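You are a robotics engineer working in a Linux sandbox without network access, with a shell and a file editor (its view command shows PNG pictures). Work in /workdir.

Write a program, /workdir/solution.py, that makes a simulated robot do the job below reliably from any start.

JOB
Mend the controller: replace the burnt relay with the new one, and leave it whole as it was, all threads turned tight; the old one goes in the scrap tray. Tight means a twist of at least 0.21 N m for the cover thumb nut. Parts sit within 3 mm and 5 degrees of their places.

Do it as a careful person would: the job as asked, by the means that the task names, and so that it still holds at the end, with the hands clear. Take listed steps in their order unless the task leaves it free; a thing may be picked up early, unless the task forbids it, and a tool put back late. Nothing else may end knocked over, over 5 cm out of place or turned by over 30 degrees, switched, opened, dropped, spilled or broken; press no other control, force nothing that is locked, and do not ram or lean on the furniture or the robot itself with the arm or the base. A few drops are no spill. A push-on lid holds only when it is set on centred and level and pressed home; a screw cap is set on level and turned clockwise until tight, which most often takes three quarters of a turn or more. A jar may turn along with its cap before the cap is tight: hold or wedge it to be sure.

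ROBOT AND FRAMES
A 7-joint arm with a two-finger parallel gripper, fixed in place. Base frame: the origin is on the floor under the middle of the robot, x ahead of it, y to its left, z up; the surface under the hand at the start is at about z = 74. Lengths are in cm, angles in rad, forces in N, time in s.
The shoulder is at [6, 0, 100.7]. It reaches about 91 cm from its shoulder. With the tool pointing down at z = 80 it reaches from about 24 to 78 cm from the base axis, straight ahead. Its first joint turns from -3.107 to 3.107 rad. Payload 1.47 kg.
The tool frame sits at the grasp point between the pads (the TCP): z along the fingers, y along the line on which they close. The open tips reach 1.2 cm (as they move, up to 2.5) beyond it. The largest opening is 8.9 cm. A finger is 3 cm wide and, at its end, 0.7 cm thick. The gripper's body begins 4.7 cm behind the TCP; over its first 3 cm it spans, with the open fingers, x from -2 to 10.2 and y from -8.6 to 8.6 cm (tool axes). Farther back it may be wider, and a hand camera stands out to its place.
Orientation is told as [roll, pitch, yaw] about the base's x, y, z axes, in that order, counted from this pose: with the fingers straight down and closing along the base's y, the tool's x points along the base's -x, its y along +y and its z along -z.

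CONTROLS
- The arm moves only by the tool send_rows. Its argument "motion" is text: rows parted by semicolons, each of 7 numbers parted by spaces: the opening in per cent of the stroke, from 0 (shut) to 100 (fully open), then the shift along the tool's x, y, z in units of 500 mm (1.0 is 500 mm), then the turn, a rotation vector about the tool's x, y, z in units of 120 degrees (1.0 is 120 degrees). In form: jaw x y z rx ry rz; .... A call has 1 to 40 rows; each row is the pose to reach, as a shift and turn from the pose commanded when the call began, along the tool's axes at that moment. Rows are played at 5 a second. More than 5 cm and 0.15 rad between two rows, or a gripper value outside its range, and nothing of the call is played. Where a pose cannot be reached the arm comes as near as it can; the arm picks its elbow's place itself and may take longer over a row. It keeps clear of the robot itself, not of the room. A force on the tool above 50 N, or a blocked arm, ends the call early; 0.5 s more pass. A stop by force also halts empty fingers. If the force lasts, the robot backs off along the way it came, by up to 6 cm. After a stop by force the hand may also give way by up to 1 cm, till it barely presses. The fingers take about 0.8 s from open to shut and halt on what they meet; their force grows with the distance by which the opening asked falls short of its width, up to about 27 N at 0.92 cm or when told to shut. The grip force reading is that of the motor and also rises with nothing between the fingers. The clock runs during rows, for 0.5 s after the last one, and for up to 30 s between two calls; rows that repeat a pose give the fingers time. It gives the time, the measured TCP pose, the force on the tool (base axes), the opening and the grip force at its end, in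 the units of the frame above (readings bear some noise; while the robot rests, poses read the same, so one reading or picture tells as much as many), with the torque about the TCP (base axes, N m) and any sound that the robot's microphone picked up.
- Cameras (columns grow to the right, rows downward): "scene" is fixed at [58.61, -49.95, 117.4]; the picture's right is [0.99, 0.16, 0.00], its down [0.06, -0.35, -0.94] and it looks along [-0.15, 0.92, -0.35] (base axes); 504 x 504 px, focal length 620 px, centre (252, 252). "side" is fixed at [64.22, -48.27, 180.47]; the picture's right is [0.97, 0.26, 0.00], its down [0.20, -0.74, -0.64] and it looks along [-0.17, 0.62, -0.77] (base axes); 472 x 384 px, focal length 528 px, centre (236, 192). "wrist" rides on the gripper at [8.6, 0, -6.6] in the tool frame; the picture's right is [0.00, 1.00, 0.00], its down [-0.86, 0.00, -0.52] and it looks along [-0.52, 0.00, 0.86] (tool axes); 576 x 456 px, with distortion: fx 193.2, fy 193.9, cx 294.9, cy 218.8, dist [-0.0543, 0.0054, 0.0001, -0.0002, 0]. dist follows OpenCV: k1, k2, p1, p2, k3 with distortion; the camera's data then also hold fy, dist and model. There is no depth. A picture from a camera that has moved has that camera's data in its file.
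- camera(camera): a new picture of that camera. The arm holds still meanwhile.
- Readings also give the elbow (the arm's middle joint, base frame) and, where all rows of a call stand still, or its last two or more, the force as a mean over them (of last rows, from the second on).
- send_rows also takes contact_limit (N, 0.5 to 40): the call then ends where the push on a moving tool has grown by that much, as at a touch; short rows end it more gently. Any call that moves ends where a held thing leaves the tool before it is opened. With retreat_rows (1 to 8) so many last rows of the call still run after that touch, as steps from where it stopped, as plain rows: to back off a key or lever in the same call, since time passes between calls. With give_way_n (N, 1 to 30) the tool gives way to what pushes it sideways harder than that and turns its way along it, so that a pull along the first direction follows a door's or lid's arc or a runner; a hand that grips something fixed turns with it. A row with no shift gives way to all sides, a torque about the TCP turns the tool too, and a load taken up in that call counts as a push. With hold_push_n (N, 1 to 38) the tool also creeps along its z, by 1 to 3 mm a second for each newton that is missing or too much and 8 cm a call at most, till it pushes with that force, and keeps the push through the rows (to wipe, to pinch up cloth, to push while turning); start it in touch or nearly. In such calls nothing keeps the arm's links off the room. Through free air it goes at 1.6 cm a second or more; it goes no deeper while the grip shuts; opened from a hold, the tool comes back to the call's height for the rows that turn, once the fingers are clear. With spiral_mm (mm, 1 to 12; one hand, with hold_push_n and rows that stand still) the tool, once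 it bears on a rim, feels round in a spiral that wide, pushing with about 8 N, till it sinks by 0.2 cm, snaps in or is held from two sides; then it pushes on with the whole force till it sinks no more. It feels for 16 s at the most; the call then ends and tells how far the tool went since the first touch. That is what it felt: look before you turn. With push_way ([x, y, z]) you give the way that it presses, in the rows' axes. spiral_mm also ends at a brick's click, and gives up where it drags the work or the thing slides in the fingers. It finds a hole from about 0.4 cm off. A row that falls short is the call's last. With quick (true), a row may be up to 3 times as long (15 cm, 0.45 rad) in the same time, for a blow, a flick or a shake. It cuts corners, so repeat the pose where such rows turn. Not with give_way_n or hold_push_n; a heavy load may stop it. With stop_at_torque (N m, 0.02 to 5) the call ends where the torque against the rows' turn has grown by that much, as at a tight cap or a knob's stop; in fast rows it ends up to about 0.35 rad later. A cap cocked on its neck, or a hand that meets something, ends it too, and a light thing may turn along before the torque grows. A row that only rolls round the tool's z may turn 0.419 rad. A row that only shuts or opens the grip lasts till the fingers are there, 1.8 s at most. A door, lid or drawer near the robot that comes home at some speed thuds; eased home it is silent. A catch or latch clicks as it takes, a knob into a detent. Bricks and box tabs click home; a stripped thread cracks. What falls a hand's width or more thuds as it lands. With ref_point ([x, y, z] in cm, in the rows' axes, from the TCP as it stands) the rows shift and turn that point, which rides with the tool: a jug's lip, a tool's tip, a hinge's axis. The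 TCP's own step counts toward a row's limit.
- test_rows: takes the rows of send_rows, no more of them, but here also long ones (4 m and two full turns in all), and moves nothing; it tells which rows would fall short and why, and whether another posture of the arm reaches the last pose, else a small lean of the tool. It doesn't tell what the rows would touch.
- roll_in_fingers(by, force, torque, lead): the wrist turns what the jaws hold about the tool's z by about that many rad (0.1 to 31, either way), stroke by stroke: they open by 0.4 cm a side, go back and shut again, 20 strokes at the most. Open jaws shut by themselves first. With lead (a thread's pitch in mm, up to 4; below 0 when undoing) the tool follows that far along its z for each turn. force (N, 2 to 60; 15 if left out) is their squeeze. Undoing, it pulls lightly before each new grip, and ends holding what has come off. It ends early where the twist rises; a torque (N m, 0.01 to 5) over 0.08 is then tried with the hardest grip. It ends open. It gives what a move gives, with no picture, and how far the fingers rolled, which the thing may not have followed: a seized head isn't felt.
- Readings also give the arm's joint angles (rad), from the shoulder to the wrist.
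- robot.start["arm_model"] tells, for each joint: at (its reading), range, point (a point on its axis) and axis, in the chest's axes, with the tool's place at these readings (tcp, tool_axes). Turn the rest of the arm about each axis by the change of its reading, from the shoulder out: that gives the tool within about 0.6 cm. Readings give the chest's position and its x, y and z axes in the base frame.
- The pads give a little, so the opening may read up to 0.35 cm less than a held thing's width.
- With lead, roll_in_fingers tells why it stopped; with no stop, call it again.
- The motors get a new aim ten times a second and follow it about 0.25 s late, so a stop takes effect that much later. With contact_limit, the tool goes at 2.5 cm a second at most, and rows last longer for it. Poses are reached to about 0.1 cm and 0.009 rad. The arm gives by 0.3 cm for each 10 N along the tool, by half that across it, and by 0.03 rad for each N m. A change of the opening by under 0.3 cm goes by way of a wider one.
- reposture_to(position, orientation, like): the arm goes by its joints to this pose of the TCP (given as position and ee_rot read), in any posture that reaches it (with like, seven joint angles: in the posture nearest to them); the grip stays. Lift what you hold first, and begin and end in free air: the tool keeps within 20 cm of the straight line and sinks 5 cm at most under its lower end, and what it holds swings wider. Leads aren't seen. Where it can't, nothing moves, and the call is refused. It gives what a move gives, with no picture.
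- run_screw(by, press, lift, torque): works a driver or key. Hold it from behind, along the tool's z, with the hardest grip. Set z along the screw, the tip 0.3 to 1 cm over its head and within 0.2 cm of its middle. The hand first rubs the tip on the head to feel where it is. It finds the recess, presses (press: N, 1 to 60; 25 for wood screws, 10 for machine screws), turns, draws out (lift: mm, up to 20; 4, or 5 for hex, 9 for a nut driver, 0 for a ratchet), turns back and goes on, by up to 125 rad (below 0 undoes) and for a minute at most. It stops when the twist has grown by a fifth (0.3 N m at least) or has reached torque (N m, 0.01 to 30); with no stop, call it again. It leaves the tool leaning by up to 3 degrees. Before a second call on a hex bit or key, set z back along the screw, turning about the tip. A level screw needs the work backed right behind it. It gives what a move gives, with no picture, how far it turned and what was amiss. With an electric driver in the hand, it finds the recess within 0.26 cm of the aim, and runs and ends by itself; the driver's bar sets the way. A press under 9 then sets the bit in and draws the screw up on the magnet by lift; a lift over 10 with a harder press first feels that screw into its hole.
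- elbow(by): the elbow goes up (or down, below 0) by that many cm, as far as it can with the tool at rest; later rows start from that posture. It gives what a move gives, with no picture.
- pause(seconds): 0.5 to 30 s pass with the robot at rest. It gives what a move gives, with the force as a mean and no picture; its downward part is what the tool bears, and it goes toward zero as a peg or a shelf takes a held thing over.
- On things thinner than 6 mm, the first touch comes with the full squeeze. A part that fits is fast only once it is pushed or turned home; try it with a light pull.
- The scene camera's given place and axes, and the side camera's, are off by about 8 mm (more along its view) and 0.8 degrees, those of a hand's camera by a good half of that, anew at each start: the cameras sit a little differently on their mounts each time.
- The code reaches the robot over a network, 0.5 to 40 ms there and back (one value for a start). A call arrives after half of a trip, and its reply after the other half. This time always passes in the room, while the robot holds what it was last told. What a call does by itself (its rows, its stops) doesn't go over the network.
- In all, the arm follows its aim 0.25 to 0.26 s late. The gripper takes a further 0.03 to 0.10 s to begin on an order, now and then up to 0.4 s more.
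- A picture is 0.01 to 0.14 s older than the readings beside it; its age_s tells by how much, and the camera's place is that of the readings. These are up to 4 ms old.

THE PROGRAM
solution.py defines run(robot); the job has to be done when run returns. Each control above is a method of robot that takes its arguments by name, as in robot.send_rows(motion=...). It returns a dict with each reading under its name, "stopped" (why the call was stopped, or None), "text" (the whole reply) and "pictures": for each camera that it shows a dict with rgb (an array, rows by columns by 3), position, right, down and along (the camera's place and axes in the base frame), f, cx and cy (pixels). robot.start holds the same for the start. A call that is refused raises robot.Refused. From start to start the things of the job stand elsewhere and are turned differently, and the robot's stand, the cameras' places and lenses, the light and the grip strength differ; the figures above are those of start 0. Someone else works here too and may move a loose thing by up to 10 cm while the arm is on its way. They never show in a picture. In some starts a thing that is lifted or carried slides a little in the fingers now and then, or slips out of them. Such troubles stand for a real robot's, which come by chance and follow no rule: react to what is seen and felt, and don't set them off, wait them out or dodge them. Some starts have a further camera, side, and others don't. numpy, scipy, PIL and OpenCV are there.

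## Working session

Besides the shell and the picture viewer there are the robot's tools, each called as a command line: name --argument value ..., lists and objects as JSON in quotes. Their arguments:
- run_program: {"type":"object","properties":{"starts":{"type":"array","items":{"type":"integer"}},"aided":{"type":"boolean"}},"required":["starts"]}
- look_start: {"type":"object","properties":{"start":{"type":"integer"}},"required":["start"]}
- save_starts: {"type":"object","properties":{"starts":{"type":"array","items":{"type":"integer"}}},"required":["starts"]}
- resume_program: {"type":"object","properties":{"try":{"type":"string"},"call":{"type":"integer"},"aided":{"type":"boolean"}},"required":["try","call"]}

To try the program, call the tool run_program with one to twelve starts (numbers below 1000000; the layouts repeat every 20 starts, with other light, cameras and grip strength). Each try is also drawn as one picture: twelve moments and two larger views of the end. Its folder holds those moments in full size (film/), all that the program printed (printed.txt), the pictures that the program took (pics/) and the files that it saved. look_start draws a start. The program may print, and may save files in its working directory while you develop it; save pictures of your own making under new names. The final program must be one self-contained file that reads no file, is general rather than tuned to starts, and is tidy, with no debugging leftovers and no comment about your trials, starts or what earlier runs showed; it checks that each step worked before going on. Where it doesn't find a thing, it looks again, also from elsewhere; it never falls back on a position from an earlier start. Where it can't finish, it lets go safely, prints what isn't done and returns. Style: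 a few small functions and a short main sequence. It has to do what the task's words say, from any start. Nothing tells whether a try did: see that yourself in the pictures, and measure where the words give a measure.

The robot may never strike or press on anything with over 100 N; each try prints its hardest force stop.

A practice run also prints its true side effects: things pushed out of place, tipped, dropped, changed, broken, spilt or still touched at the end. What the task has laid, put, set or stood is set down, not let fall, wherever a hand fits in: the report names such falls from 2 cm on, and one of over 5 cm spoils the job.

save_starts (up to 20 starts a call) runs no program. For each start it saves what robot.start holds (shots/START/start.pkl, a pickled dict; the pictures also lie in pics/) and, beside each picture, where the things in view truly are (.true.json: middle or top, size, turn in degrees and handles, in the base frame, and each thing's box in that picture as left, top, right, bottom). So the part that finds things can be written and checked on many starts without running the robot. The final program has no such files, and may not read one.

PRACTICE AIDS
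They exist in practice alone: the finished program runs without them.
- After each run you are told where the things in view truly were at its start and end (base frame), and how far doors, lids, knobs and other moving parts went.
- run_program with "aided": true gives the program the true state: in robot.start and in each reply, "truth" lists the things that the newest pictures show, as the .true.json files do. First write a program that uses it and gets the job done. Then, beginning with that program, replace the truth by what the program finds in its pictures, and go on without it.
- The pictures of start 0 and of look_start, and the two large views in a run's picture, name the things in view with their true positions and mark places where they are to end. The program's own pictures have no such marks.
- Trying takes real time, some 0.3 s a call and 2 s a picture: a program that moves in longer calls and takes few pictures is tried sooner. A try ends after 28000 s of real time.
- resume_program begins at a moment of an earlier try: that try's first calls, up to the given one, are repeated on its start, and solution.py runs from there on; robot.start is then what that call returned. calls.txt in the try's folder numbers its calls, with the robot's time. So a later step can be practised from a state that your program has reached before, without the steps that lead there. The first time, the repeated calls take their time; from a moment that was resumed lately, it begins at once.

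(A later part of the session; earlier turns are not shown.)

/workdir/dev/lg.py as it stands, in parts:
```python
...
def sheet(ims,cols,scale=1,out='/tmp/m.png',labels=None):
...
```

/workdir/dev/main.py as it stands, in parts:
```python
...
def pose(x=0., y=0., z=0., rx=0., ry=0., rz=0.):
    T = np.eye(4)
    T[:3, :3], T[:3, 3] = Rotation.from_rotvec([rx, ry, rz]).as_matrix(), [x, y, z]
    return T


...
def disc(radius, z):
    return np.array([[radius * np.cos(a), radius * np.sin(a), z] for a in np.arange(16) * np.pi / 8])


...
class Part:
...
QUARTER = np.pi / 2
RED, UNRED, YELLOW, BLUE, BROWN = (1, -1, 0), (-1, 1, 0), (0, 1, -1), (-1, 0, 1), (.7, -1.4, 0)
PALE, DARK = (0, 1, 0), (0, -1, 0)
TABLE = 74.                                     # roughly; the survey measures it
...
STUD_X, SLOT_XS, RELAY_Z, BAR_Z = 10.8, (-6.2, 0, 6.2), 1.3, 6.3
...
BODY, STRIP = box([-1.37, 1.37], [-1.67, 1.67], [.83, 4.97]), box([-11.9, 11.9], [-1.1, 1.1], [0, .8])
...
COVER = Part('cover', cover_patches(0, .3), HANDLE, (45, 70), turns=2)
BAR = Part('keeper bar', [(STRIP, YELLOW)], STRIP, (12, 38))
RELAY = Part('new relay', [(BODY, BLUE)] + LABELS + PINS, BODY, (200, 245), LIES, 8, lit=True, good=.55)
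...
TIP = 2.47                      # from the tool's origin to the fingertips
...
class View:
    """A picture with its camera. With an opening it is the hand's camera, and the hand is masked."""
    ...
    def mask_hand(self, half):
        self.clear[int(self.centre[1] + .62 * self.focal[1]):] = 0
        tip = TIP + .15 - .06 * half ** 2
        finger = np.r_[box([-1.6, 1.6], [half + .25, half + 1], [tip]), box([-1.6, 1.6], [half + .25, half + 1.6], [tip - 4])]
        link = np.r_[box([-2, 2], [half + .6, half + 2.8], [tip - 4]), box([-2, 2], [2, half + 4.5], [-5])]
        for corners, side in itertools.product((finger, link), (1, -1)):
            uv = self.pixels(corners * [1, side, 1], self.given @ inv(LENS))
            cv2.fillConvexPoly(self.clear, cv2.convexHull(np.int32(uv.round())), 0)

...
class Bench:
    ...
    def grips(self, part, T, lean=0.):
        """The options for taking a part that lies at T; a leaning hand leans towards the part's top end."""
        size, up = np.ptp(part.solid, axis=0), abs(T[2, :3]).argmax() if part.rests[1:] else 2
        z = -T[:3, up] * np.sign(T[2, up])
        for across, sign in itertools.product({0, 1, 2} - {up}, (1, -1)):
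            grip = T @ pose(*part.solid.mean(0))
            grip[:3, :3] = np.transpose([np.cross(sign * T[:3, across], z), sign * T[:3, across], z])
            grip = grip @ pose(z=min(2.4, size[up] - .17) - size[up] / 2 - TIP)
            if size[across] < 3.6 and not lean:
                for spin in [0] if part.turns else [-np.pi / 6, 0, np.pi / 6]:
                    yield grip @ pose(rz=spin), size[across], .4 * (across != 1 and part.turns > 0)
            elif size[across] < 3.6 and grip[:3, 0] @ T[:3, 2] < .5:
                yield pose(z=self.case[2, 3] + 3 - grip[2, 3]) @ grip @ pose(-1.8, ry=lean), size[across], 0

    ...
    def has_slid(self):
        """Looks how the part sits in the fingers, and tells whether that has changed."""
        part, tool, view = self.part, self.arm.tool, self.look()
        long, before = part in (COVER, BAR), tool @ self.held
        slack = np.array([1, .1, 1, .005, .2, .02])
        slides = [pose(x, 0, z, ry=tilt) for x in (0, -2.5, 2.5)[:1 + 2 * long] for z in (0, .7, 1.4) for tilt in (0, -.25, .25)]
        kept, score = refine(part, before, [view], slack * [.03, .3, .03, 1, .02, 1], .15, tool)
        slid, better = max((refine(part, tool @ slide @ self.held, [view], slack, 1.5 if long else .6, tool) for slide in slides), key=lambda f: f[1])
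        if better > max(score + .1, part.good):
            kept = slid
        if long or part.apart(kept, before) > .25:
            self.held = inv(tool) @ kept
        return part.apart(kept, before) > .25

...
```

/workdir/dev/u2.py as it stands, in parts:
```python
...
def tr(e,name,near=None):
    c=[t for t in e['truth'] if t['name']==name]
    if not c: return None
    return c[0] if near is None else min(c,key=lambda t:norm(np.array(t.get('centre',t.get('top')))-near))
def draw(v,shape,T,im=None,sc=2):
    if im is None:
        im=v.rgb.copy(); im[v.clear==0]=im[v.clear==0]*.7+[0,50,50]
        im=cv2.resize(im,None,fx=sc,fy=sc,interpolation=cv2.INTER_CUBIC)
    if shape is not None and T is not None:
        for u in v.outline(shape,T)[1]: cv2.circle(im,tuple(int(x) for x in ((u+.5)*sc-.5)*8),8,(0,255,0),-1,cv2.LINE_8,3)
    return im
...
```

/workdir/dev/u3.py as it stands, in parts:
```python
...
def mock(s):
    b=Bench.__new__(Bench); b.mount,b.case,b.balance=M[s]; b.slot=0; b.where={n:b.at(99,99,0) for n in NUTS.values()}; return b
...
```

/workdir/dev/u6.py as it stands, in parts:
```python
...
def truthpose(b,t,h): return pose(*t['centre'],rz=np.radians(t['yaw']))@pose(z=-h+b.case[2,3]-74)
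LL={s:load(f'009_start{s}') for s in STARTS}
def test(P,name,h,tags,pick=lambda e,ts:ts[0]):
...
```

```bash
cd /workdir/dev; python3 - <<'EOF'
s=open('main.py').read()
def sub(a,b):
    global s
    assert a in s,a
    s=s.replace(a,b)
sub("BAR = Part('keeper bar', [(STRIP, YELLOW)], STRIP, (12, 38))","BAR = Part('keeper bar', [(STRIP, YELLOW)] + [(disc(.36, .8) + [x, 0, 0], UNRED) for x in (-STUD_X, STUD_X)], STRIP, (12, 38))")
sub(".62 * self.focal[1]",".76 * self.focal[1]")
sub("grip = grip @ pose(z=min(2.4, size[up] - .17) - size[up] / 2 - TIP)","grip = grip @ pose(1.5 * (part is BAR), 0, min(2.4, size[up] - .17) - size[up] / 2 - TIP)")
sub("for x in (0, -2.5, 2.5)[:1 + 2 * long]","for x in (0, -2.5, 2.5, -5, 5)[:1 + 4 * long]")
open('main.py','w').write(s)
EOF
export OMP_NUM_THREADS=1; python3 u3.py bar | cut -c1-600
cat > u7.py <<'EOF'
from u6 import *
test(BAR,'keeper bar',.4,['bar_hover','bar_near','bar_held','bar_parked','bar2_hover','bar2_near','bar2_held','bar_over','bar_in'])
ims=[]
for s in (0,5,9,16):
  b=mock(s)
  for e in LL[s]:
    if e['tag'] in ('bar2_held','bar_in'):
        v=View(e,e['w'],b.mount,b.balance); ims.append(draw(v,BAR,truthpose(b,tr(e,'keeper bar'),.4),sc=2)[:,400:780])
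sheet(ims,6,.8)
EOF
python3 u7.py
```

```text
bar bar_hover 11 score [0.   0.   0.71] err [0.14 0.24] z [0.65 0.8 ] yaw 0.4 t 1.5
bar bar_parked 11 score [0.65 0.66 0.73] err [0.08 0.26] z [0.07 1.05] yaw 0.5 t 0.6
bar bar2_hover+bar2_near 9 score [0.   0.52 0.75] err [0.04 0.11] z [0.05 0.13] yaw 0.5 t 0.5
bar bar2_grip 9 score [0.  0.  0.7] err [0.03 0.1 ] z [0.03 0.13] yaw 0.2 t 0.5
bar bar_in 9 score [0.   0.   0.67] err [0.08 0.24] z [0.57 0.73] yaw 0.4 t 1.5
['2 18 bar_hover s0.00 e0.00 y0', '2 45 bar2_grip s0.00 e0.00 y0', '2 49 bar_in s0.00 e0.00 y0', '3 45 bar2_grip s0.00 e0.00 y0', '5 18 bar_hover s0.00 e0.00 y0', '5 50 bar_in s0.00 e0.00 y0', '8 18 bar_hover s0.00 e0.00 y0', '8 45 bar2_grip s0.00 e0.00 y0', '8 50 bar_in s0.00 e0.00 y0', '11 45 bar2_grip s0.00 e0.00 y0', '13 18 bar_hover s0.00 e0.00 y0', '13 44 bar2_near s0.00 e0.00 y0']
keeper bar bar_hover 11 mean [-0.03 -0.    0.    0.7   0.23  0.63  0.71] std [0.04 0.03 0.   0.07 0.12 0.25 0.06] minscore 0.55
keeper bar bar_near 11 mean [-0.03 -0.03  0.    0.67  0.13  0.4   0.69] std [0.05 0.06 0.   0.06 0.05 0.12 0.06] minscore 0.54
keeper bar bar_held 11 mean [-0.03 -0.    0.    0.5  -0.02  0.15  0.53] std [0.06 0.03 0.   0.07 0.04 0.04 0.08] minscore 0.36
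keeper bar bar_parked 11 mean [0.03 0.01 0.   0.74 0.36 0.91 0.74] std [0.07 0.05 0.   0.07 0.23 0.49 0.06] minscore 0.6
keeper bar bar2_hover 9 mean [ 0.05 -0.01  0.    0.73  0.36  0.94  0.74] std [0.07 0.06 0.   0.06 0.26 0.6  0.05] minscore 0.59
keeper bar bar2_near 9 mean [-0.01 -0.06  0.    0.76  0.07  0.33  0.79] std [0.07 0.18 0.   0.09 0.09 0.24 0.08] minscore 0.64
keeper bar bar2_held 9 mean [-0.07 -0.02  0.    0.7  -0.04  0.17  0.74] std [0.04 0.04 0.   0.06 0.04 0.03 0.06] minscore 0.57
keeper bar bar_over 9 mean [-0.02 -0.02  0.    0.48 -0.04  0.15  0.5 ] std [0.09 0.03 0.   0.09 0.04 0.04 0.08] minscore 0.37
keeper bar bar_in 9 mean [-0.03  0.02  0.    0.71  0.18  0.51  0.73] std [0.06 0.04 0.   0.06 0.09 0.22 0.06] minscore 0.6
```

View /tmp/m.png

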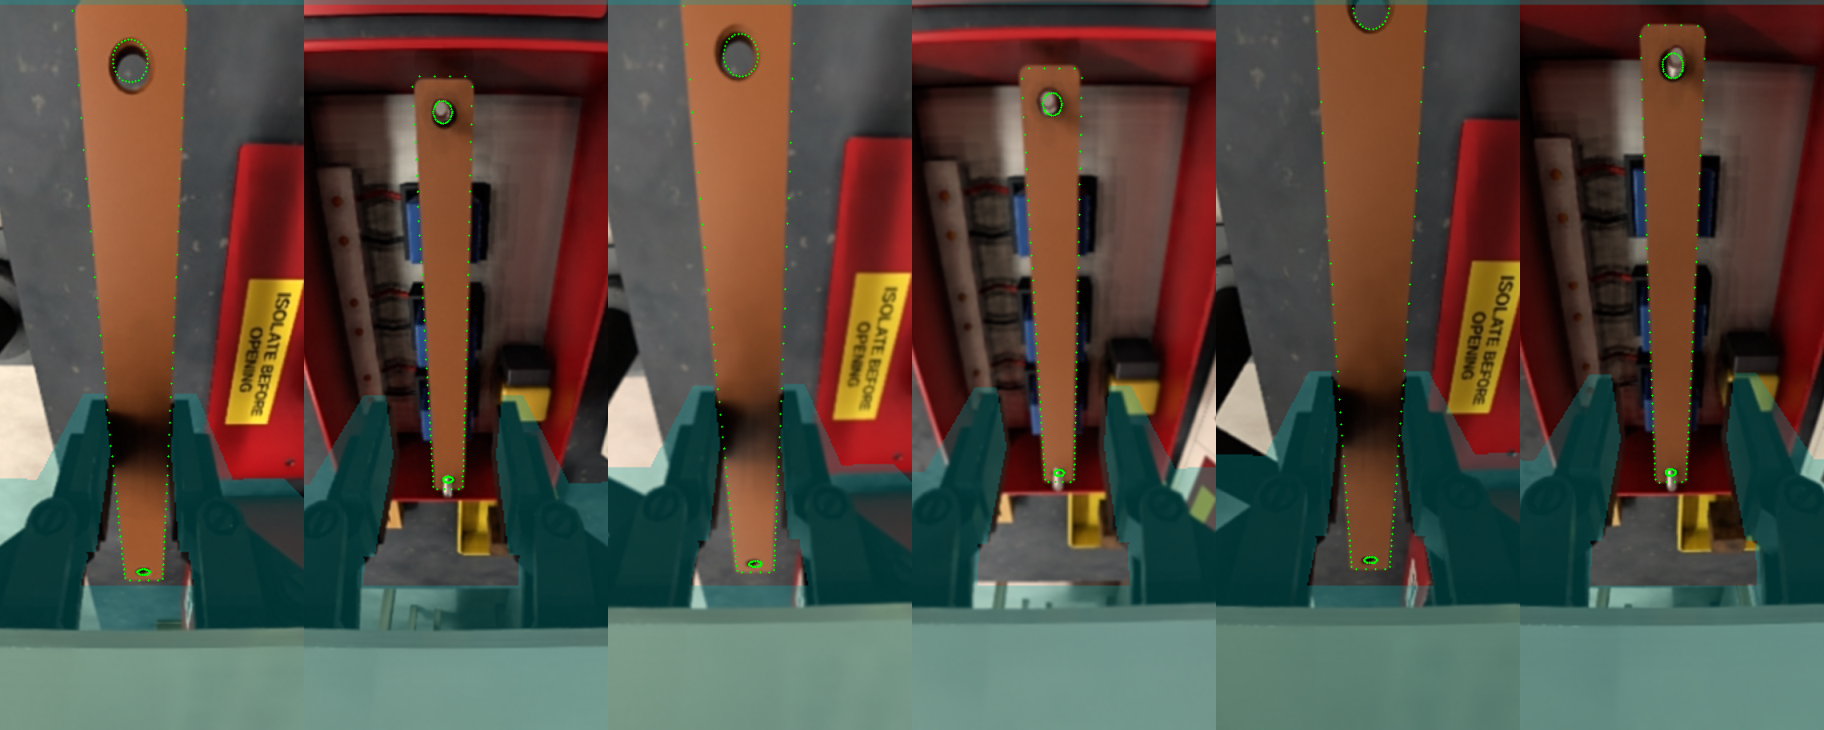

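```bash
cd /workdir/dev; cat > u7.py <<'EOF'
from u6 import *
for ink,r,hole in (((0,1,-1),.43,(-1,0,0)),((.3,.7,-1),.43,(-1,0,0)),((.2,1.2,-1.2),.43,(-1,0,.6))):
    print(ink,r,hole)
    P=replace(BAR,patches=[(STRIP,ink)]+[(disc(r,.8)+[x,0,0],hole) for x in (-10.8,10.8)])
    test(P,'keeper bar',.4,['bar_held','bar_parked','bar2_near','bar2_held','bar_over','bar_in'])
EOF
export OMP_NUM_THREADS=1; python3 u7.py
```

```text
(0, 1, -1) 0.43 (-1, 0, 0)
keeper bar bar_held 11 mean [-0.01 -0.    0.    0.63 -0.03  0.15  0.68] std [0.06 0.03 0.   0.04 0.05 0.05 0.04] minscore 0.55
keeper bar bar_parked 11 mean [0.03 0.   0.   0.87 0.29 0.8  0.89] std [0.06 0.05 0.   0.06 0.19 0.48 0.05] minscore 0.75
keeper bar bar2_near 9 mean [-0.   -0.06  0.    0.78  0.06  0.32  0.83] std [0.06 0.18 0.   0.07 0.09 0.23 0.07] minscore 0.64
keeper bar bar2_held 9 mean [-0.06 -0.02  0.    0.73 -0.07  0.16  0.81] std [0.03 0.04 0.   0.07 0.05 0.04 0.03] minscore 0.59
keeper bar bar_over 9 mean [-0.04 -0.02  0.    0.62 -0.04  0.18  0.68] std [0.04 0.03 0.   0.07 0.06 0.07 0.04] minscore 0.51
keeper bar bar_in 9 mean [0.   0.03 0.   0.7  0.18 0.49 0.72] std [0.07 0.04 0.   0.05 0.07 0.16 0.05] minscore 0.61
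(0.3, 0.7, -1) 0.43 (-1, 0, 0)
keeper bar bar_held 11 mean [-0.01 -0.    0.    0.63 -0.02  0.15  0.68] std [0.06 0.03 0.   0.03 0.05 0.05 0.04] minscore 0.57
keeper bar bar_parked 11 mean [ 0.03 -0.    0.    0.87  0.36  0.97  0.89] std [0.06 0.05 0.   0.06 0.19 0.49 0.04] minscore 0.74
keeper bar bar2_near 9 mean [-0.   -0.07  0.    0.79  0.09  0.37  0.83] std [0.06 0.17 0.   0.08 0.09 0.26 0.07] minscore 0.62
keeper bar bar2_held 9 mean [-0.06 -0.02  0.    0.76 -0.06  0.16  0.84] std [0.03 0.04 0.   0.06 0.05 0.04 0.01] minscore 0.64
keeper bar bar_over 9 mean [-0.04 -0.02  0.    0.62 -0.04  0.18  0.69] std [0.03 0.03 0.   0.06 0.05 0.07 0.03] minscore 0.51
keeper bar bar_in 9 mean [0.01 0.03 0.   0.69 0.19 0.53 0.72] std [0.07 0.04 0.   0.05 0.07 0.16 0.05] minscore 0.6
(0.2, 1.2, -1.2) 0.43 (-1, 0, 0.6)
keeper bar bar_held 11 mean [-0.01 -0.01  0.    0.67 -0.05  0.16  0.72] std [0.07 0.03 0.   0.04 0.03 0.06 0.03] minscore 0.6
keeper bar bar_parked 11 mean [0.04 0.   0.   0.88 0.2  0.6  0.89] std [0.06 0.05 0.   0.05 0.16 0.4  0.04] minscore 0.77
keeper bar bar2_near 9 mean [ 0.03 -0.07  0.    0.79  0.04  0.3   0.83] std [0.07 0.18 0.   0.06 0.09 0.25 0.06] minscore 0.66
keeper bar bar2_held 9 mean [-0.03 -0.02  0.    0.74 -0.06  0.19  0.82] std [0.04 0.04 0.   0.06 0.05 0.05 0.02] minscore 0.65
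keeper bar bar_over 9 mean [-0.02 -0.02  0.    0.67 -0.06  0.17  0.74] std [0.05 0.03 0.   0.05 0.04 0.05 0.02] minscore 0.58
keeper bar bar_in 9 mean [0.01 0.02 0.   0.76 0.14 0.39 0.78] std [0.05 0.04 0.   0.04 0.07 0.16 0.04] minscore 0.68
```

```bash
cd /workdir/dev; python3 - <<'EOF'
s=open('main.py').read()
def sub(a,b):
    global s
    assert a in s,a
    s=s.replace(a,b)
sub("BAR = Part('keeper bar', [(STRIP, YELLOW)] + [(disc(.36, .8) + [x, 0, 0], UNRED) for x in (-STUD_X, STUD_X)], STRIP, (12, 38))",
"BAR = Part('keeper bar', [(STRIP, ORANGE)] + HOLES, STRIP, (12, 38), good=.55)")
sub("RED, UNRED, YELLOW, BLUE, BROWN = (1, -1, 0), (-1, 1, 0), (0, 1, -1), (-1, 0, 1), (.7, -1.4, 0)\nPALE, DARK = (0, 1, 0), (0, -1, 0)",
"RED, UNRED, YELLOW, BLUE = (1, -1, 0), (-1, 1, 0), (0, 1, -1), (-1, 0, 1)\nORANGE, UNORANGE, BROWN, PALE, DARK = (.2, 1.2, -1.2), (-1, 0, .6), (.7, -1.4, 0), (0, 1, 0), (0, -1, 0)")
sub("LIES =","HOLES = [(disc(.43, .8) + [x, 0, 0], UNORANGE) for x in (-STUD_X, STUD_X)]\nLIES =")
open('main.py','w').write(s)
EOF
cat main.py wrap.py > ../solution.py
```

```text
(no output)
```

run_program --starts '[1,11,18]' --aided true

```text
start 1: the program ran to its end; ended at 832 s after 507 calls; force stops 0; side effects: none; picture: runs/012_start1/film.png
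truly, at the start (base frame, cm): controller cover middle [40.7, 35.4, 82.7], turned -45.0 degrees; relay middle [60.5, 4.7, 76.5], turned -7.0 degrees; cover thumb nut middle [33.1, 43.0, 82.4], turned -45.0 degrees; cover thumb nut middle [48.4, 27.7, 82.4], turned -45.0 degrees; scrap tray top [62.6, 21.9, 74.4], turned -45.0 degrees; kiln controller middle [40.7, 35.4, 78.2], turned -45.0 degrees
truly, at the end (base frame, cm): controller cover middle [40.7, 35.4, 82.7], turned -45.0 degrees; relay middle [40.8, 35.4, 77.8], turned -45.0 degrees; cover thumb nut middle [33.1, 43.0, 82.4], turned -60.0 degrees; cover thumb nut middle [48.4, 27.8, 82.4], turned -46.0 degrees; burnt relay middle [62.7, 21.7, 76.9], turned -90.0 degrees; scrap tray top [62.7, 21.9, 74.4], turned -45.0 degrees; kiln controller middle [40.8, 35.4, 78.2], turned -45.0 degrees; leaflet middle [62.7, 47.9, 87.3], turned -41.0 degrees; spares holder middle [51.3, 12.7, 75.1], turned -45.0 degrees; scrap tray middle [62.7, 21.9, 75.5], turned -45.0 degrees
The controller is mended.
sim 831.6 wall 1191 pics 90

start 11: the program ran to its end; ended at 820 s after 478 calls; force stops 0; side effects: none; picture: runs/012_start11/film.png
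truly, at the start (base frame, cm): controller cover middle [43.8, 1.2, 82.7], turned -90.0 degrees; relay middle [30.1, -30.6, 76.5], turned 180.0 degrees; cover thumb nut middle [43.8, 12.0, 82.4], turned -90.0 degrees; cover thumb nut middle [43.8, -9.6, 82.4], turned -90.0 degrees; scrap tray top [46.7, -21.9, 74.4], turned -110.0 degrees; leaflet middle [68.6, 8.9, 87.3], turned -98.0 degrees; kiln controller middle [43.8, 1.2, 78.2], turned -90.0 degrees
truly, at the end (base frame, cm): controller cover middle [43.7, 1.2, 82.7], turned -90.0 degrees; relay middle [43.8, 1.1, 77.8], turned 90.0 degrees; cover thumb nut middle [43.8, 12.0, 82.4], turned 50.0 degrees; cover thumb nut middle [43.8, -9.6, 82.4], turned -57.0 degrees; burnt relay middle [46.6, -21.9, 76.9], turned -65.0 degrees; scrap tray top [46.7, -21.9, 74.4], turned -110.0 degrees; kiln controller middle [43.8, 1.2, 78.2], turned -90.0 degrees; leaflet middle [68.6, 8.9, 87.3], turned -98.0 degrees; scrap tray middle [46.7, -21.9, 75.5], turned -110.0 degrees; spares holder middle [35.3, -22.3, 75.1], turned -90.0 degrees
The controller is mended.
sim 819.7 wall 1147 pics 87

start 18: the program ran to its end; ended at 809 s after 498 calls; force stops 0; side effects: none; picture: runs/012_start18/film.png
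truly, at the start (base frame, cm): controller cover middle [47.8, 35.4, 82.7], turned -45.0 degrees; relay middle [53.8, 17.4, 75.7], turned -172.0 degrees; cover thumb nut middle [40.2, 43.0, 82.4], turned -45.0 degrees; cover thumb nut middle [55.4, 27.7, 82.4], turned -45.0 degrees; scrap tray top [66.1, 24.4, 74.4], turned 42.0 degrees; kiln controller middle [47.8, 35.4, 78.2], turned -45.0 degrees; leaflet middle [65.5, 56.4, 87.3], turned -39.0 degrees; scrap tray middle [66.1, 24.4, 75.5], turned 42.0 degrees
truly, at the end (base frame, cm): keeper bar middle [47.9, 35.3, 80.7], turned -45.0 degrees; controller cover middle [26.5, 56.5, 75.3], turned -45.0 degrees; relay middle [43.4, 39.7, 77.8], turned -45.0 degrees; relay middle [47.8, 35.4, 77.8], turned 135.0 degrees; relay middle [52.2, 31.0, 77.8], turned -45.0 degrees; cover thumb nut middle [30.2, 33.2, 74.7], turned -171.0 degrees; cover thumb nut middle [35.9, 27.6, 74.7], turned -19.0 degrees; burnt relay middle [66.4, 24.2, 76.9], turned -48.0 degrees; scrap tray top [66.1, 24.4, 74.4], turned 42.0 degrees; kiln controller middle [47.8, 35.3, 78.2], turned -45.0 degrees; scrap tray middle [66.1, 24.4, 75.5], turned 42.0 degrees; spares holder middle [56.1, 8.9, 75.1], turned -51.0 degrees; leaflet middle [65.5, 56.4, 87.3], turned -39.0 degrees
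put_back: the cover is out of reach
put_back: the cover is out of reach
put_back: the cover is out of reach
put_back: the cover is out of reach
put_back: the cover is out of reach
put_back: the cover is out of reach
Not done: put the cover back; screw on the right nut; screw on the left nut
sim 809.1 wall 1003 pics 90
```

```bash
cd /workdir/runs; grep -v "^ *[0-9.]*    " 012_start18/trace.txt | cut -c1-190 | head -130; grep test_rows 012_start18/trace.txt | cut -c1-220 | head -20
```

```text
   24.5 ===== survey [] ERR [ 0.01 -0.07  0.  ] yaw 0.11
   36.4 * spot scrap tray [20.75  5.03  0.81  0.01  0.05  1.52] ERR [ 0.09 -0.13 -0.29] yaw 0.4 tilt 3/0 cpu 1.1
   36.4 * spot new relay [ 18.89 -10.01   1.67   0.84  -1.66  -1.66] ERR [-0.03 -0.07 -0.03] yaw 1.1 tilt 90/90 cpu 1.8
   36.4 ===== take_off ['right thumb nut'] ERR [ 0.01 -0.07  0.  ] yaw 0.11
   47.0 * measure_case ERR [-0.01 -0.03  0.  ] yaw 0.12 cpu 0.2
   47.0 * find right thumb nut [10.8  0.   7.7  0.   0.  -0. ] ERR [-0.01  0.07  0.  ] yaw 0.1 tilt 0/0 cpu 0.2
   57.5 * grasp right thumb nut held [-0.01 -0.   -2.68  0.   -0.   -3.13] cpu 0.3
  134.8 * free_place right thumb nut [ -3. -14.   0.   0.   0.  -0.] cpu 0.0
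  137.3 * has_slid False right thumb nut held [-0.01 -0.   -2.68  0.   -0.   -3.13] ERR [-0.05 -0.11 -0.02] yaw 19.1 tilt 0/1 cpu 0.2
  147.5 * has_slid False right thumb nut held [-0.01 -0.   -2.68  0.   -0.   -3.13] ERR [-0.07 -0.06  0.02] yaw 19.1 tilt 0/0 cpu 0.2
  154.0 * put  cpu 0.5
  154.0 * confirm True right thumb nut [ -2.93 -13.98   0.     0.    -0.    -2.4 ] ERR [ 0.01 -0.08  0.  ] yaw 16.8 tilt 0/0 cpu 0.0
  154.0 ===== take_off ['left thumb nut'] ERR [-0.01 -0.03  0.  ] yaw 0.12
  160.3 * measure_case ERR [-0.02 -0.07  0.  ] yaw 0.11 cpu 0.1
  160.3 * find left thumb nut [-10.8   0.    7.7   0.    0.   -0. ] ERR [-0.02 -0.09  0.  ] yaw 0.1 tilt 0/0 cpu 0.1
  169.7 * grasp left thumb nut held [-0.02 -0.   -2.73 -0.    0.    0.  ] cpu 0.1
  254.5 * free_place left thumb nut [-11. -14.   0.   0.   0.   0.] cpu 0.0
  256.7 * has_slid False left thumb nut held [-0.02 -0.   -2.73 -0.    0.    0.  ] ERR [-0.05  0.02  0.06] yaw -7.8 tilt 0/0 cpu 0.3
  264.6 * has_slid False left thumb nut held [-0.02 -0.   -2.73 -0.    0.    0.  ] ERR [-0.03 -0.06  0.06] yaw -8.8 tilt 0/0 cpu 0.3
  271.3 * put  cpu 0.7
  271.3 * confirm True left thumb nut [-10.93 -14.01   0.     0.     0.     0.81] ERR [ 0.02 -0.1   0.  ] yaw -7.7 tilt 0/0 cpu 0.0
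  271.3 ===== take_off ['cover'] ERR [-0.02  0.03  0.  ] yaw 0.11
  277.7 * measure_case ERR [-0.    0.04  0.  ] yaw 0.14 cpu 0.1
  277.7 * find cover [ 0.   0.   7.4  0.   0.  -0. ] ERR [-0.03  0.02  0.05] yaw 0.1 tilt 0/0 cpu 0.1
  288.1 * grasp cover held [-0.01  0.   -3.01 -0.    0.   -3.14] cpu 0.2
  290.2 * free_place cover [-30.  -0.   0.   0.   0.  -0.] cpu 0.0
  293.8 * has_slid False cover held [-0.02 -0.01 -3.   -0.01  0.01 -3.14] ERR [-0.03  0.    0.02] yaw 0.1 tilt 0/0 cpu 1.4
  304.5 * has_slid False cover held [ 0.    0.01 -3.   -0.01  0.02 -3.14] ERR [-0.02 -0.01 -0.04] yaw 0.2 tilt 0/0 cpu 1.3
  311.9 * put  cpu 2.7
  311.9 * confirm True cover [-30.02  -0.     0.     0.     0.     0.  ] ERR [0.   0.02 0.05] yaw 0.1 tilt 0/0 cpu 0.1
  311.9 ===== take_off ['keeper bar'] ERR [-0.    0.04  0.  ] yaw 0.14
  322.6 * measure_case ERR [-0.05  0.04  0.  ] yaw 0.12 cpu 0.1
  322.6 * find keeper bar [ 0.   0.   6.3  0.   0.  -0. ] ERR [-0.07 -0.01  0.  ] yaw 0.1 tilt 0/0 cpu 0.1
  342.9 * grasp keeper bar held [ 1.57  0.   -2.69  0.    0.   -3.14] cpu 0.2
  345.1 * free_place keeper bar [-32.  -13.5   0.    0.    0.   -0. ] cpu 0.0
  350.0 * has_slid False keeper bar held [ 1.56  0.01 -2.7  -0.   -0.    3.14] ERR [ 0.    0.05 -0.05] yaw -0.0 tilt 0/0 cpu 1.0
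  361.3 * has_slid False keeper bar held [ 1.59 -0.   -2.71 -0.01  0.   -3.14] ERR [-0.07 -0.03 -0.07] yaw 0.4 tilt 0/0 cpu 1.0
  368.5 * put  cpu 2.1
  368.5 * confirm True keeper bar [-31.86 -13.52   0.     0.     0.     0.  ] ERR [0.13 0.05 0.  ] yaw 0.4 tilt 0/0 cpu 0.0
  368.5 ===== scrap [] ERR [-0.05  0.04  0.  ] yaw 0.12
  378.8 * measure_case ERR [-0.04  0.04  0.  ] yaw 0.15 cpu 0.1
  383.8 * spot scrap tray [20.84  5.22  0.    0.    0.    1.52] ERR [0.13 0.04 0.  ] yaw 0.1 tilt 0/None cpu 0.5
  383.8 * find scrap tray [20.84  5.22  0.    0.    0.    1.52] ERR [0.13 0.04 0.  ] yaw 0.1 tilt 0/None cpu 0.6
  393.7 * measure_case ERR [-0.06  0.06  0.  ] yaw 0.13 cpu 0.1
  393.7 * find burnt relay [ 0.   0.   1.3  0.   0.  -0. ] ERR [-0.08  0.    0.  ] yaw 0.1 tilt 0/0 cpu 0.1
  403.9 * grasp burnt relay held [-0.07  0.02 -5.07  0.01 -0.01  3.14] cpu 0.1
  410.4 * has_slid False burnt relay held [-0.07  0.02 -5.07  0.01 -0.01  3.14] ERR [-0.02 -0.02 -0.05] yaw -0.1 tilt 0/0 cpu 0.2
  411.8 * has_slid False burnt relay held [-0.07  0.02 -5.07  0.01 -0.01  3.14] ERR [ 0.02  0.01 -0.04] yaw -0.1 tilt 0/0 cpu 0.2
  423.8 * has_slid True burnt relay held [ 0.05 -0.02 -5.11 -0.11 -0.01  3.14] ERR [ 0.06  0.03 -0.07] yaw 0.2 tilt 4/0 cpu 0.3
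  429.0 * has_slid False burnt relay held [ 0.05 -0.02 -5.11 -0.11 -0.01  3.14] ERR [ 0.07  0.05 -0.09] yaw 0.1 tilt 0/4 cpu 0.3
  436.8 * has_slid False burnt relay held [ 0.05 -0.02 -5.11 -0.11 -0.01  3.14] ERR [ 0.05  0.09 -0.1 ] yaw 0.1 tilt 0/4 cpu 0.3
  442.9 * put  cpu 1.3
  442.9 * confirm True burnt relay [20.77  5.19 -0.43  0.    0.   -0.03] ERR [-0.32 -0.07 -0.83] yaw 1.2 tilt 0/0 cpu 0.1
  446.1 * spot scrap tray [20.89  5.23  0.    0.    0.    1.52] ERR [0.15 0.04 0.  ] yaw 0.1 tilt 0/None cpu 0.7
  446.1 * find scrap tray [20.89  5.23  0.    0.    0.    1.52] ERR [0.15 0.04 0.  ] yaw 0.1 tilt 0/None cpu 0.8
  446.1 ===== plug_in [] ERR [-0.06  0.06  0.  ] yaw 0.13
  457.2 * measure_case ERR [-0.03  0.02  0.  ] yaw 0.10 cpu 0.2
  463.1 * spot new relay [18.95 -9.95  1.67  0.83 -1.66 -1.66] ERR [ 0.02 -0.01 -0.03] yaw 0.3 tilt 90/90 cpu 2.4
  463.1 * find new relay [18.95 -9.95  1.67  0.83 -1.66 -1.66] ERR [ 0.02 -0.01 -0.03] yaw 0.3 tilt 90/90 cpu 2.6
  463.1 * free_place new relay [  7. -15.   0.   0.   0.   0.] cpu 0.0
  468.7 * spot new relay [18.94 -9.95  1.67  0.83 -1.67 -1.67] ERR [ 0.01 -0.01 -0.03] yaw 0.3 tilt 90/90 cpu 2.6
  468.7 * find new relay [18.94 -9.95  1.67  0.83 -1.67 -1.67] ERR [ 0.01 -0.01 -0.03] yaw 0.3 tilt 90/90 cpu 2.8
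  481.8 * grasp new relay held [-2.85  0.01 -1.72  1.21  1.21  1.21] cpu 2.9
  489.4 * has_slid False new relay held [-2.85  0.01 -1.72  1.21  1.21  1.21] ERR [ 0.01 -0.01 -0.06] yaw -0.3 tilt 90/90 cpu 0.6
  498.1 * has_slid False new relay held [-2.85  0.01 -1.72  1.21  1.21  1.21] ERR [-0.04  0.06 -0.03] yaw 0.0 tilt 90/90 cpu 0.6
  504.6 * put  cpu 1.3
  507.7 * spot new relay [  7.91 -12.2    1.67   1.55  -0.26  -0.26] ERR [ 0.    0.01 -0.03] yaw -0.0 tilt 90/90 cpu 1.7
  507.7 * find new relay [  7.91 -12.2    1.67   1.55  -0.26  -0.26] ERR [ 0.    0.01 -0.03] yaw -0.0 tilt 90/90 cpu 1.8
  519.1 * grasp new relay held [-1.53  0.   -4.72  0.48  0.48  1.52] cpu 1.9
  529.8 * has_slid False new relay held [-1.53  0.   -4.72  0.48  0.48  1.52] ERR [-0.01  0.03  0.01] yaw 0.2 tilt 0/0 cpu 0.3
  538.2 * has_slid True new relay held [-1.32 -0.03 -4.53  0.34  0.34  1.55] ERR [ 0.29 -0.21  0.29] yaw 0.7 tilt 10/0 cpu 0.6
  545.2 * has_slid True new relay held [-1.61 -0.04 -4.7   0.46  0.46  1.53] ERR [ 0.04 -0.08  0.05] yaw 0.2 tilt 9/10 cpu 0.3
  546.9 * has_slid True new relay held [-1.51 -0.03 -4.96  0.49  0.48  1.52] ERR [ 0.08  0.21 -0.16] yaw 0.6 tilt 2/2 cpu 0.6
  548.6 * has_slid False new relay held [-1.51 -0.03 -4.96  0.49  0.48  1.52] ERR [ 0.05  0.27 -0.13] yaw 0.1 tilt 0/1 cpu 0.4
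  559.3 * has_slid False new relay held [-1.51 -0.03 -4.96  0.49  0.48  1.52] ERR [ 0.05  0.18 -0.12] yaw 0.1 tilt 0/1 cpu 0.3
  565.5 * put  cpu 2.7
  571.3 * spot new relay [  7.04 -15.25   0.    -0.     0.    -3.14] ERR [ 0.02 -0.04  0.  ] yaw 0.2 tilt 0/0 cpu 2.1
  571.3 * find new relay [  7.04 -15.25   0.    -0.     0.    -3.14] ERR [ 0.02 -0.04  0.  ] yaw 0.2 tilt 0/0 cpu 2.3
  576.7 * spot new relay [  7.04 -15.24   0.    -0.     0.    -3.14] ERR [ 0.03 -0.03  0.  ] yaw 0.3 tilt 0/0 cpu 1.6
  576.7 * find new relay [  7.04 -15.24   0.    -0.     0.    -3.14] ERR [ 0.03 -0.03  0.  ] yaw 0.3 tilt 0/0 cpu 1.8
  586.0 * grasp new relay held [ 0.02  0.01 -5.04  0.    0.    0.  ] cpu 2.0
  592.2 * has_slid False new relay held [ 0.02  0.01 -5.04  0.    0.    0.  ] ERR [ 0.   -0.03 -0.01] yaw 0.3 tilt 0/0 cpu 0.4
  599.4 * has_slid False new relay held [ 0.02  0.01 -5.04  0.    0.    0.  ] ERR [ 0.02  0.04 -0.04] yaw 0.1 tilt 0/0 cpu 0.4
  609.3 * put  cpu 0.9
  617.0 ===== put_back ['keeper bar', 6.3] ERR [-0.03  0.02  0.  ] yaw 0.10
  632.7 * measure_case ERR [-0.    0.02  0.  ] yaw 0.14 cpu 0.2
  637.7 * spot keeper bar [-32.  -13.5   0.    0.    0.    0. ] ERR [0.05 0.07 0.  ] yaw 0.4 tilt 0/0 cpu 0.3
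  637.7 * find keeper bar [-32.  -13.5   0.    0.    0.    0. ] ERR [0.05 0.07 0.  ] yaw 0.4 tilt 0/0 cpu 0.5
  647.7 * grasp keeper bar held [ 1.48  0.   -2.66 -0.    0.   -3.14] cpu 0.6
  655.3 * has_slid False keeper bar held [ 1.51  0.01 -2.71  0.01  0.    3.14] ERR [0.01 0.06 0.03] yaw 0.2 tilt 0/0 cpu 1.8
  662.6 * has_slid False keeper bar held [ 1.53 -0.02 -2.68 -0.01  0.   -3.14] ERR [-0.03 -0.02 -0.02] yaw 0.3 tilt 0/0 cpu 1.7
  668.8 * put  cpu 3.6
  668.8 * confirm True keeper bar [ 0.08  0.06  6.3  -0.    0.    0.  ] ERR [-0.01  0.    0.  ] yaw 0.3 tilt 0/0 cpu 0.1
  668.8 ===== put_back ['cover', 7.4] ERR [-0.    0.02  0.  ] yaw 0.14
  685.0 * measure_case ERR [-0.03  0.03  0.  ] yaw 0.15 cpu 0.2
  685.0 !! find the cover is out of reach
  685.0 !! grasp the cover is out of reach
  708.8 * measure_case ERR [-0.02  0.04  0.  ] yaw 0.16 cpu 0.2
  708.8 !! find the cover is out of reach
  708.8 !! grasp the cover is out of reach
  732.6 * measure_case ERR [-0.03  0.03  0.  ] yaw 0.15 cpu 0.2
  732.6 !! find the cover is out of reach
  732.6 !! grasp the cover is out of reach
  756.3 * measure_case ERR [-0.04  0.    0.  ] yaw 0.12 cpu 0.2
  756.3 !! find the cover is out of reach
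  756.3 !! grasp the cover is out of reach
  780.0 * measure_case ERR [-0.02 -0.    0.  ] yaw 0.11 cpu 0.2
  780.0 !! find the cover is out of reach
  780.0 !! grasp the cover is out of reach
  803.7 * measure_case ERR [-0.03  0.04  0.  ] yaw 0.10 cpu 0.2
  803.7 !! find the cover is out of reach
  803.7 !! grasp the cover is out of reach
  685.0    test_rows would fall short: row 2 (row 2: the arm is stretched; short by 5.4 cm and 0.262 rad; another posture of the arm reaches the last pose)
  685.0    test_rows would fall short: row 4, 5 (row 4: joint 6, 7 at its end (1 is at the shoulder); short by 2.2 cm and 1.728 rad; another posture of the arm reaches the
  708.8    test_rows would fall short: row 2 (row 2: the arm is stretched; short by 5.2 cm and 0.262 rad; another posture of the arm reaches the last pose)
  708.8    test_rows would fall short: row 4, 5 (row 4: joint 6, 7 at its end (1 is at the shoulder); short by 2.2 cm and 1.728 rad; another posture of the arm reaches the
  732.6    test_rows would fall short: row 2 (row 2: the arm is stretched; short by 5.3 cm and 0.262 rad; another posture of the arm reaches the last pose)
  732.6    test_rows would fall short: row 4, 5 (row 4: joint 6, 7 at its end (1 is at the shoulder); short by 2.2 cm and 1.745 rad; another posture of the arm reaches the
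  756.3    test_rows would fall short: row 2 (row 2: the arm is stretched; short by 5.1 cm and 0.244 rad; another posture of the arm reaches the last pose)
  756.3    test_rows would fall short: row 4, 5 (row 4: joint 6, 7 at its end (1 is at the shoulder); short by 2.2 cm and 1.745 rad; another posture of the arm reaches the
  780.0    test_rows would fall short: row 2 (row 2: the arm is stretched; short by 5.2 cm and 0.244 rad; another posture of the arm reaches the last pose)
  780.0    test_rows would fall short: row 4, 5 (row 4: joint 6, 7 at its end (1 is at the shoulder); short by 2.2 cm and 1.745 rad; another posture of the arm reaches the
  803.7    test_rows would fall short: row 2 (row 2: the arm is stretched; short by 5.3 cm and 0.262 rad; another posture of the arm reaches the last pose)
  803.7    test_rows would fall short: row 4, 5 (row 4: joint 6, 7 at its end (1 is at the shoulder); short by 2.2 cm and 1.728 rad; another posture of the arm reaches the
```

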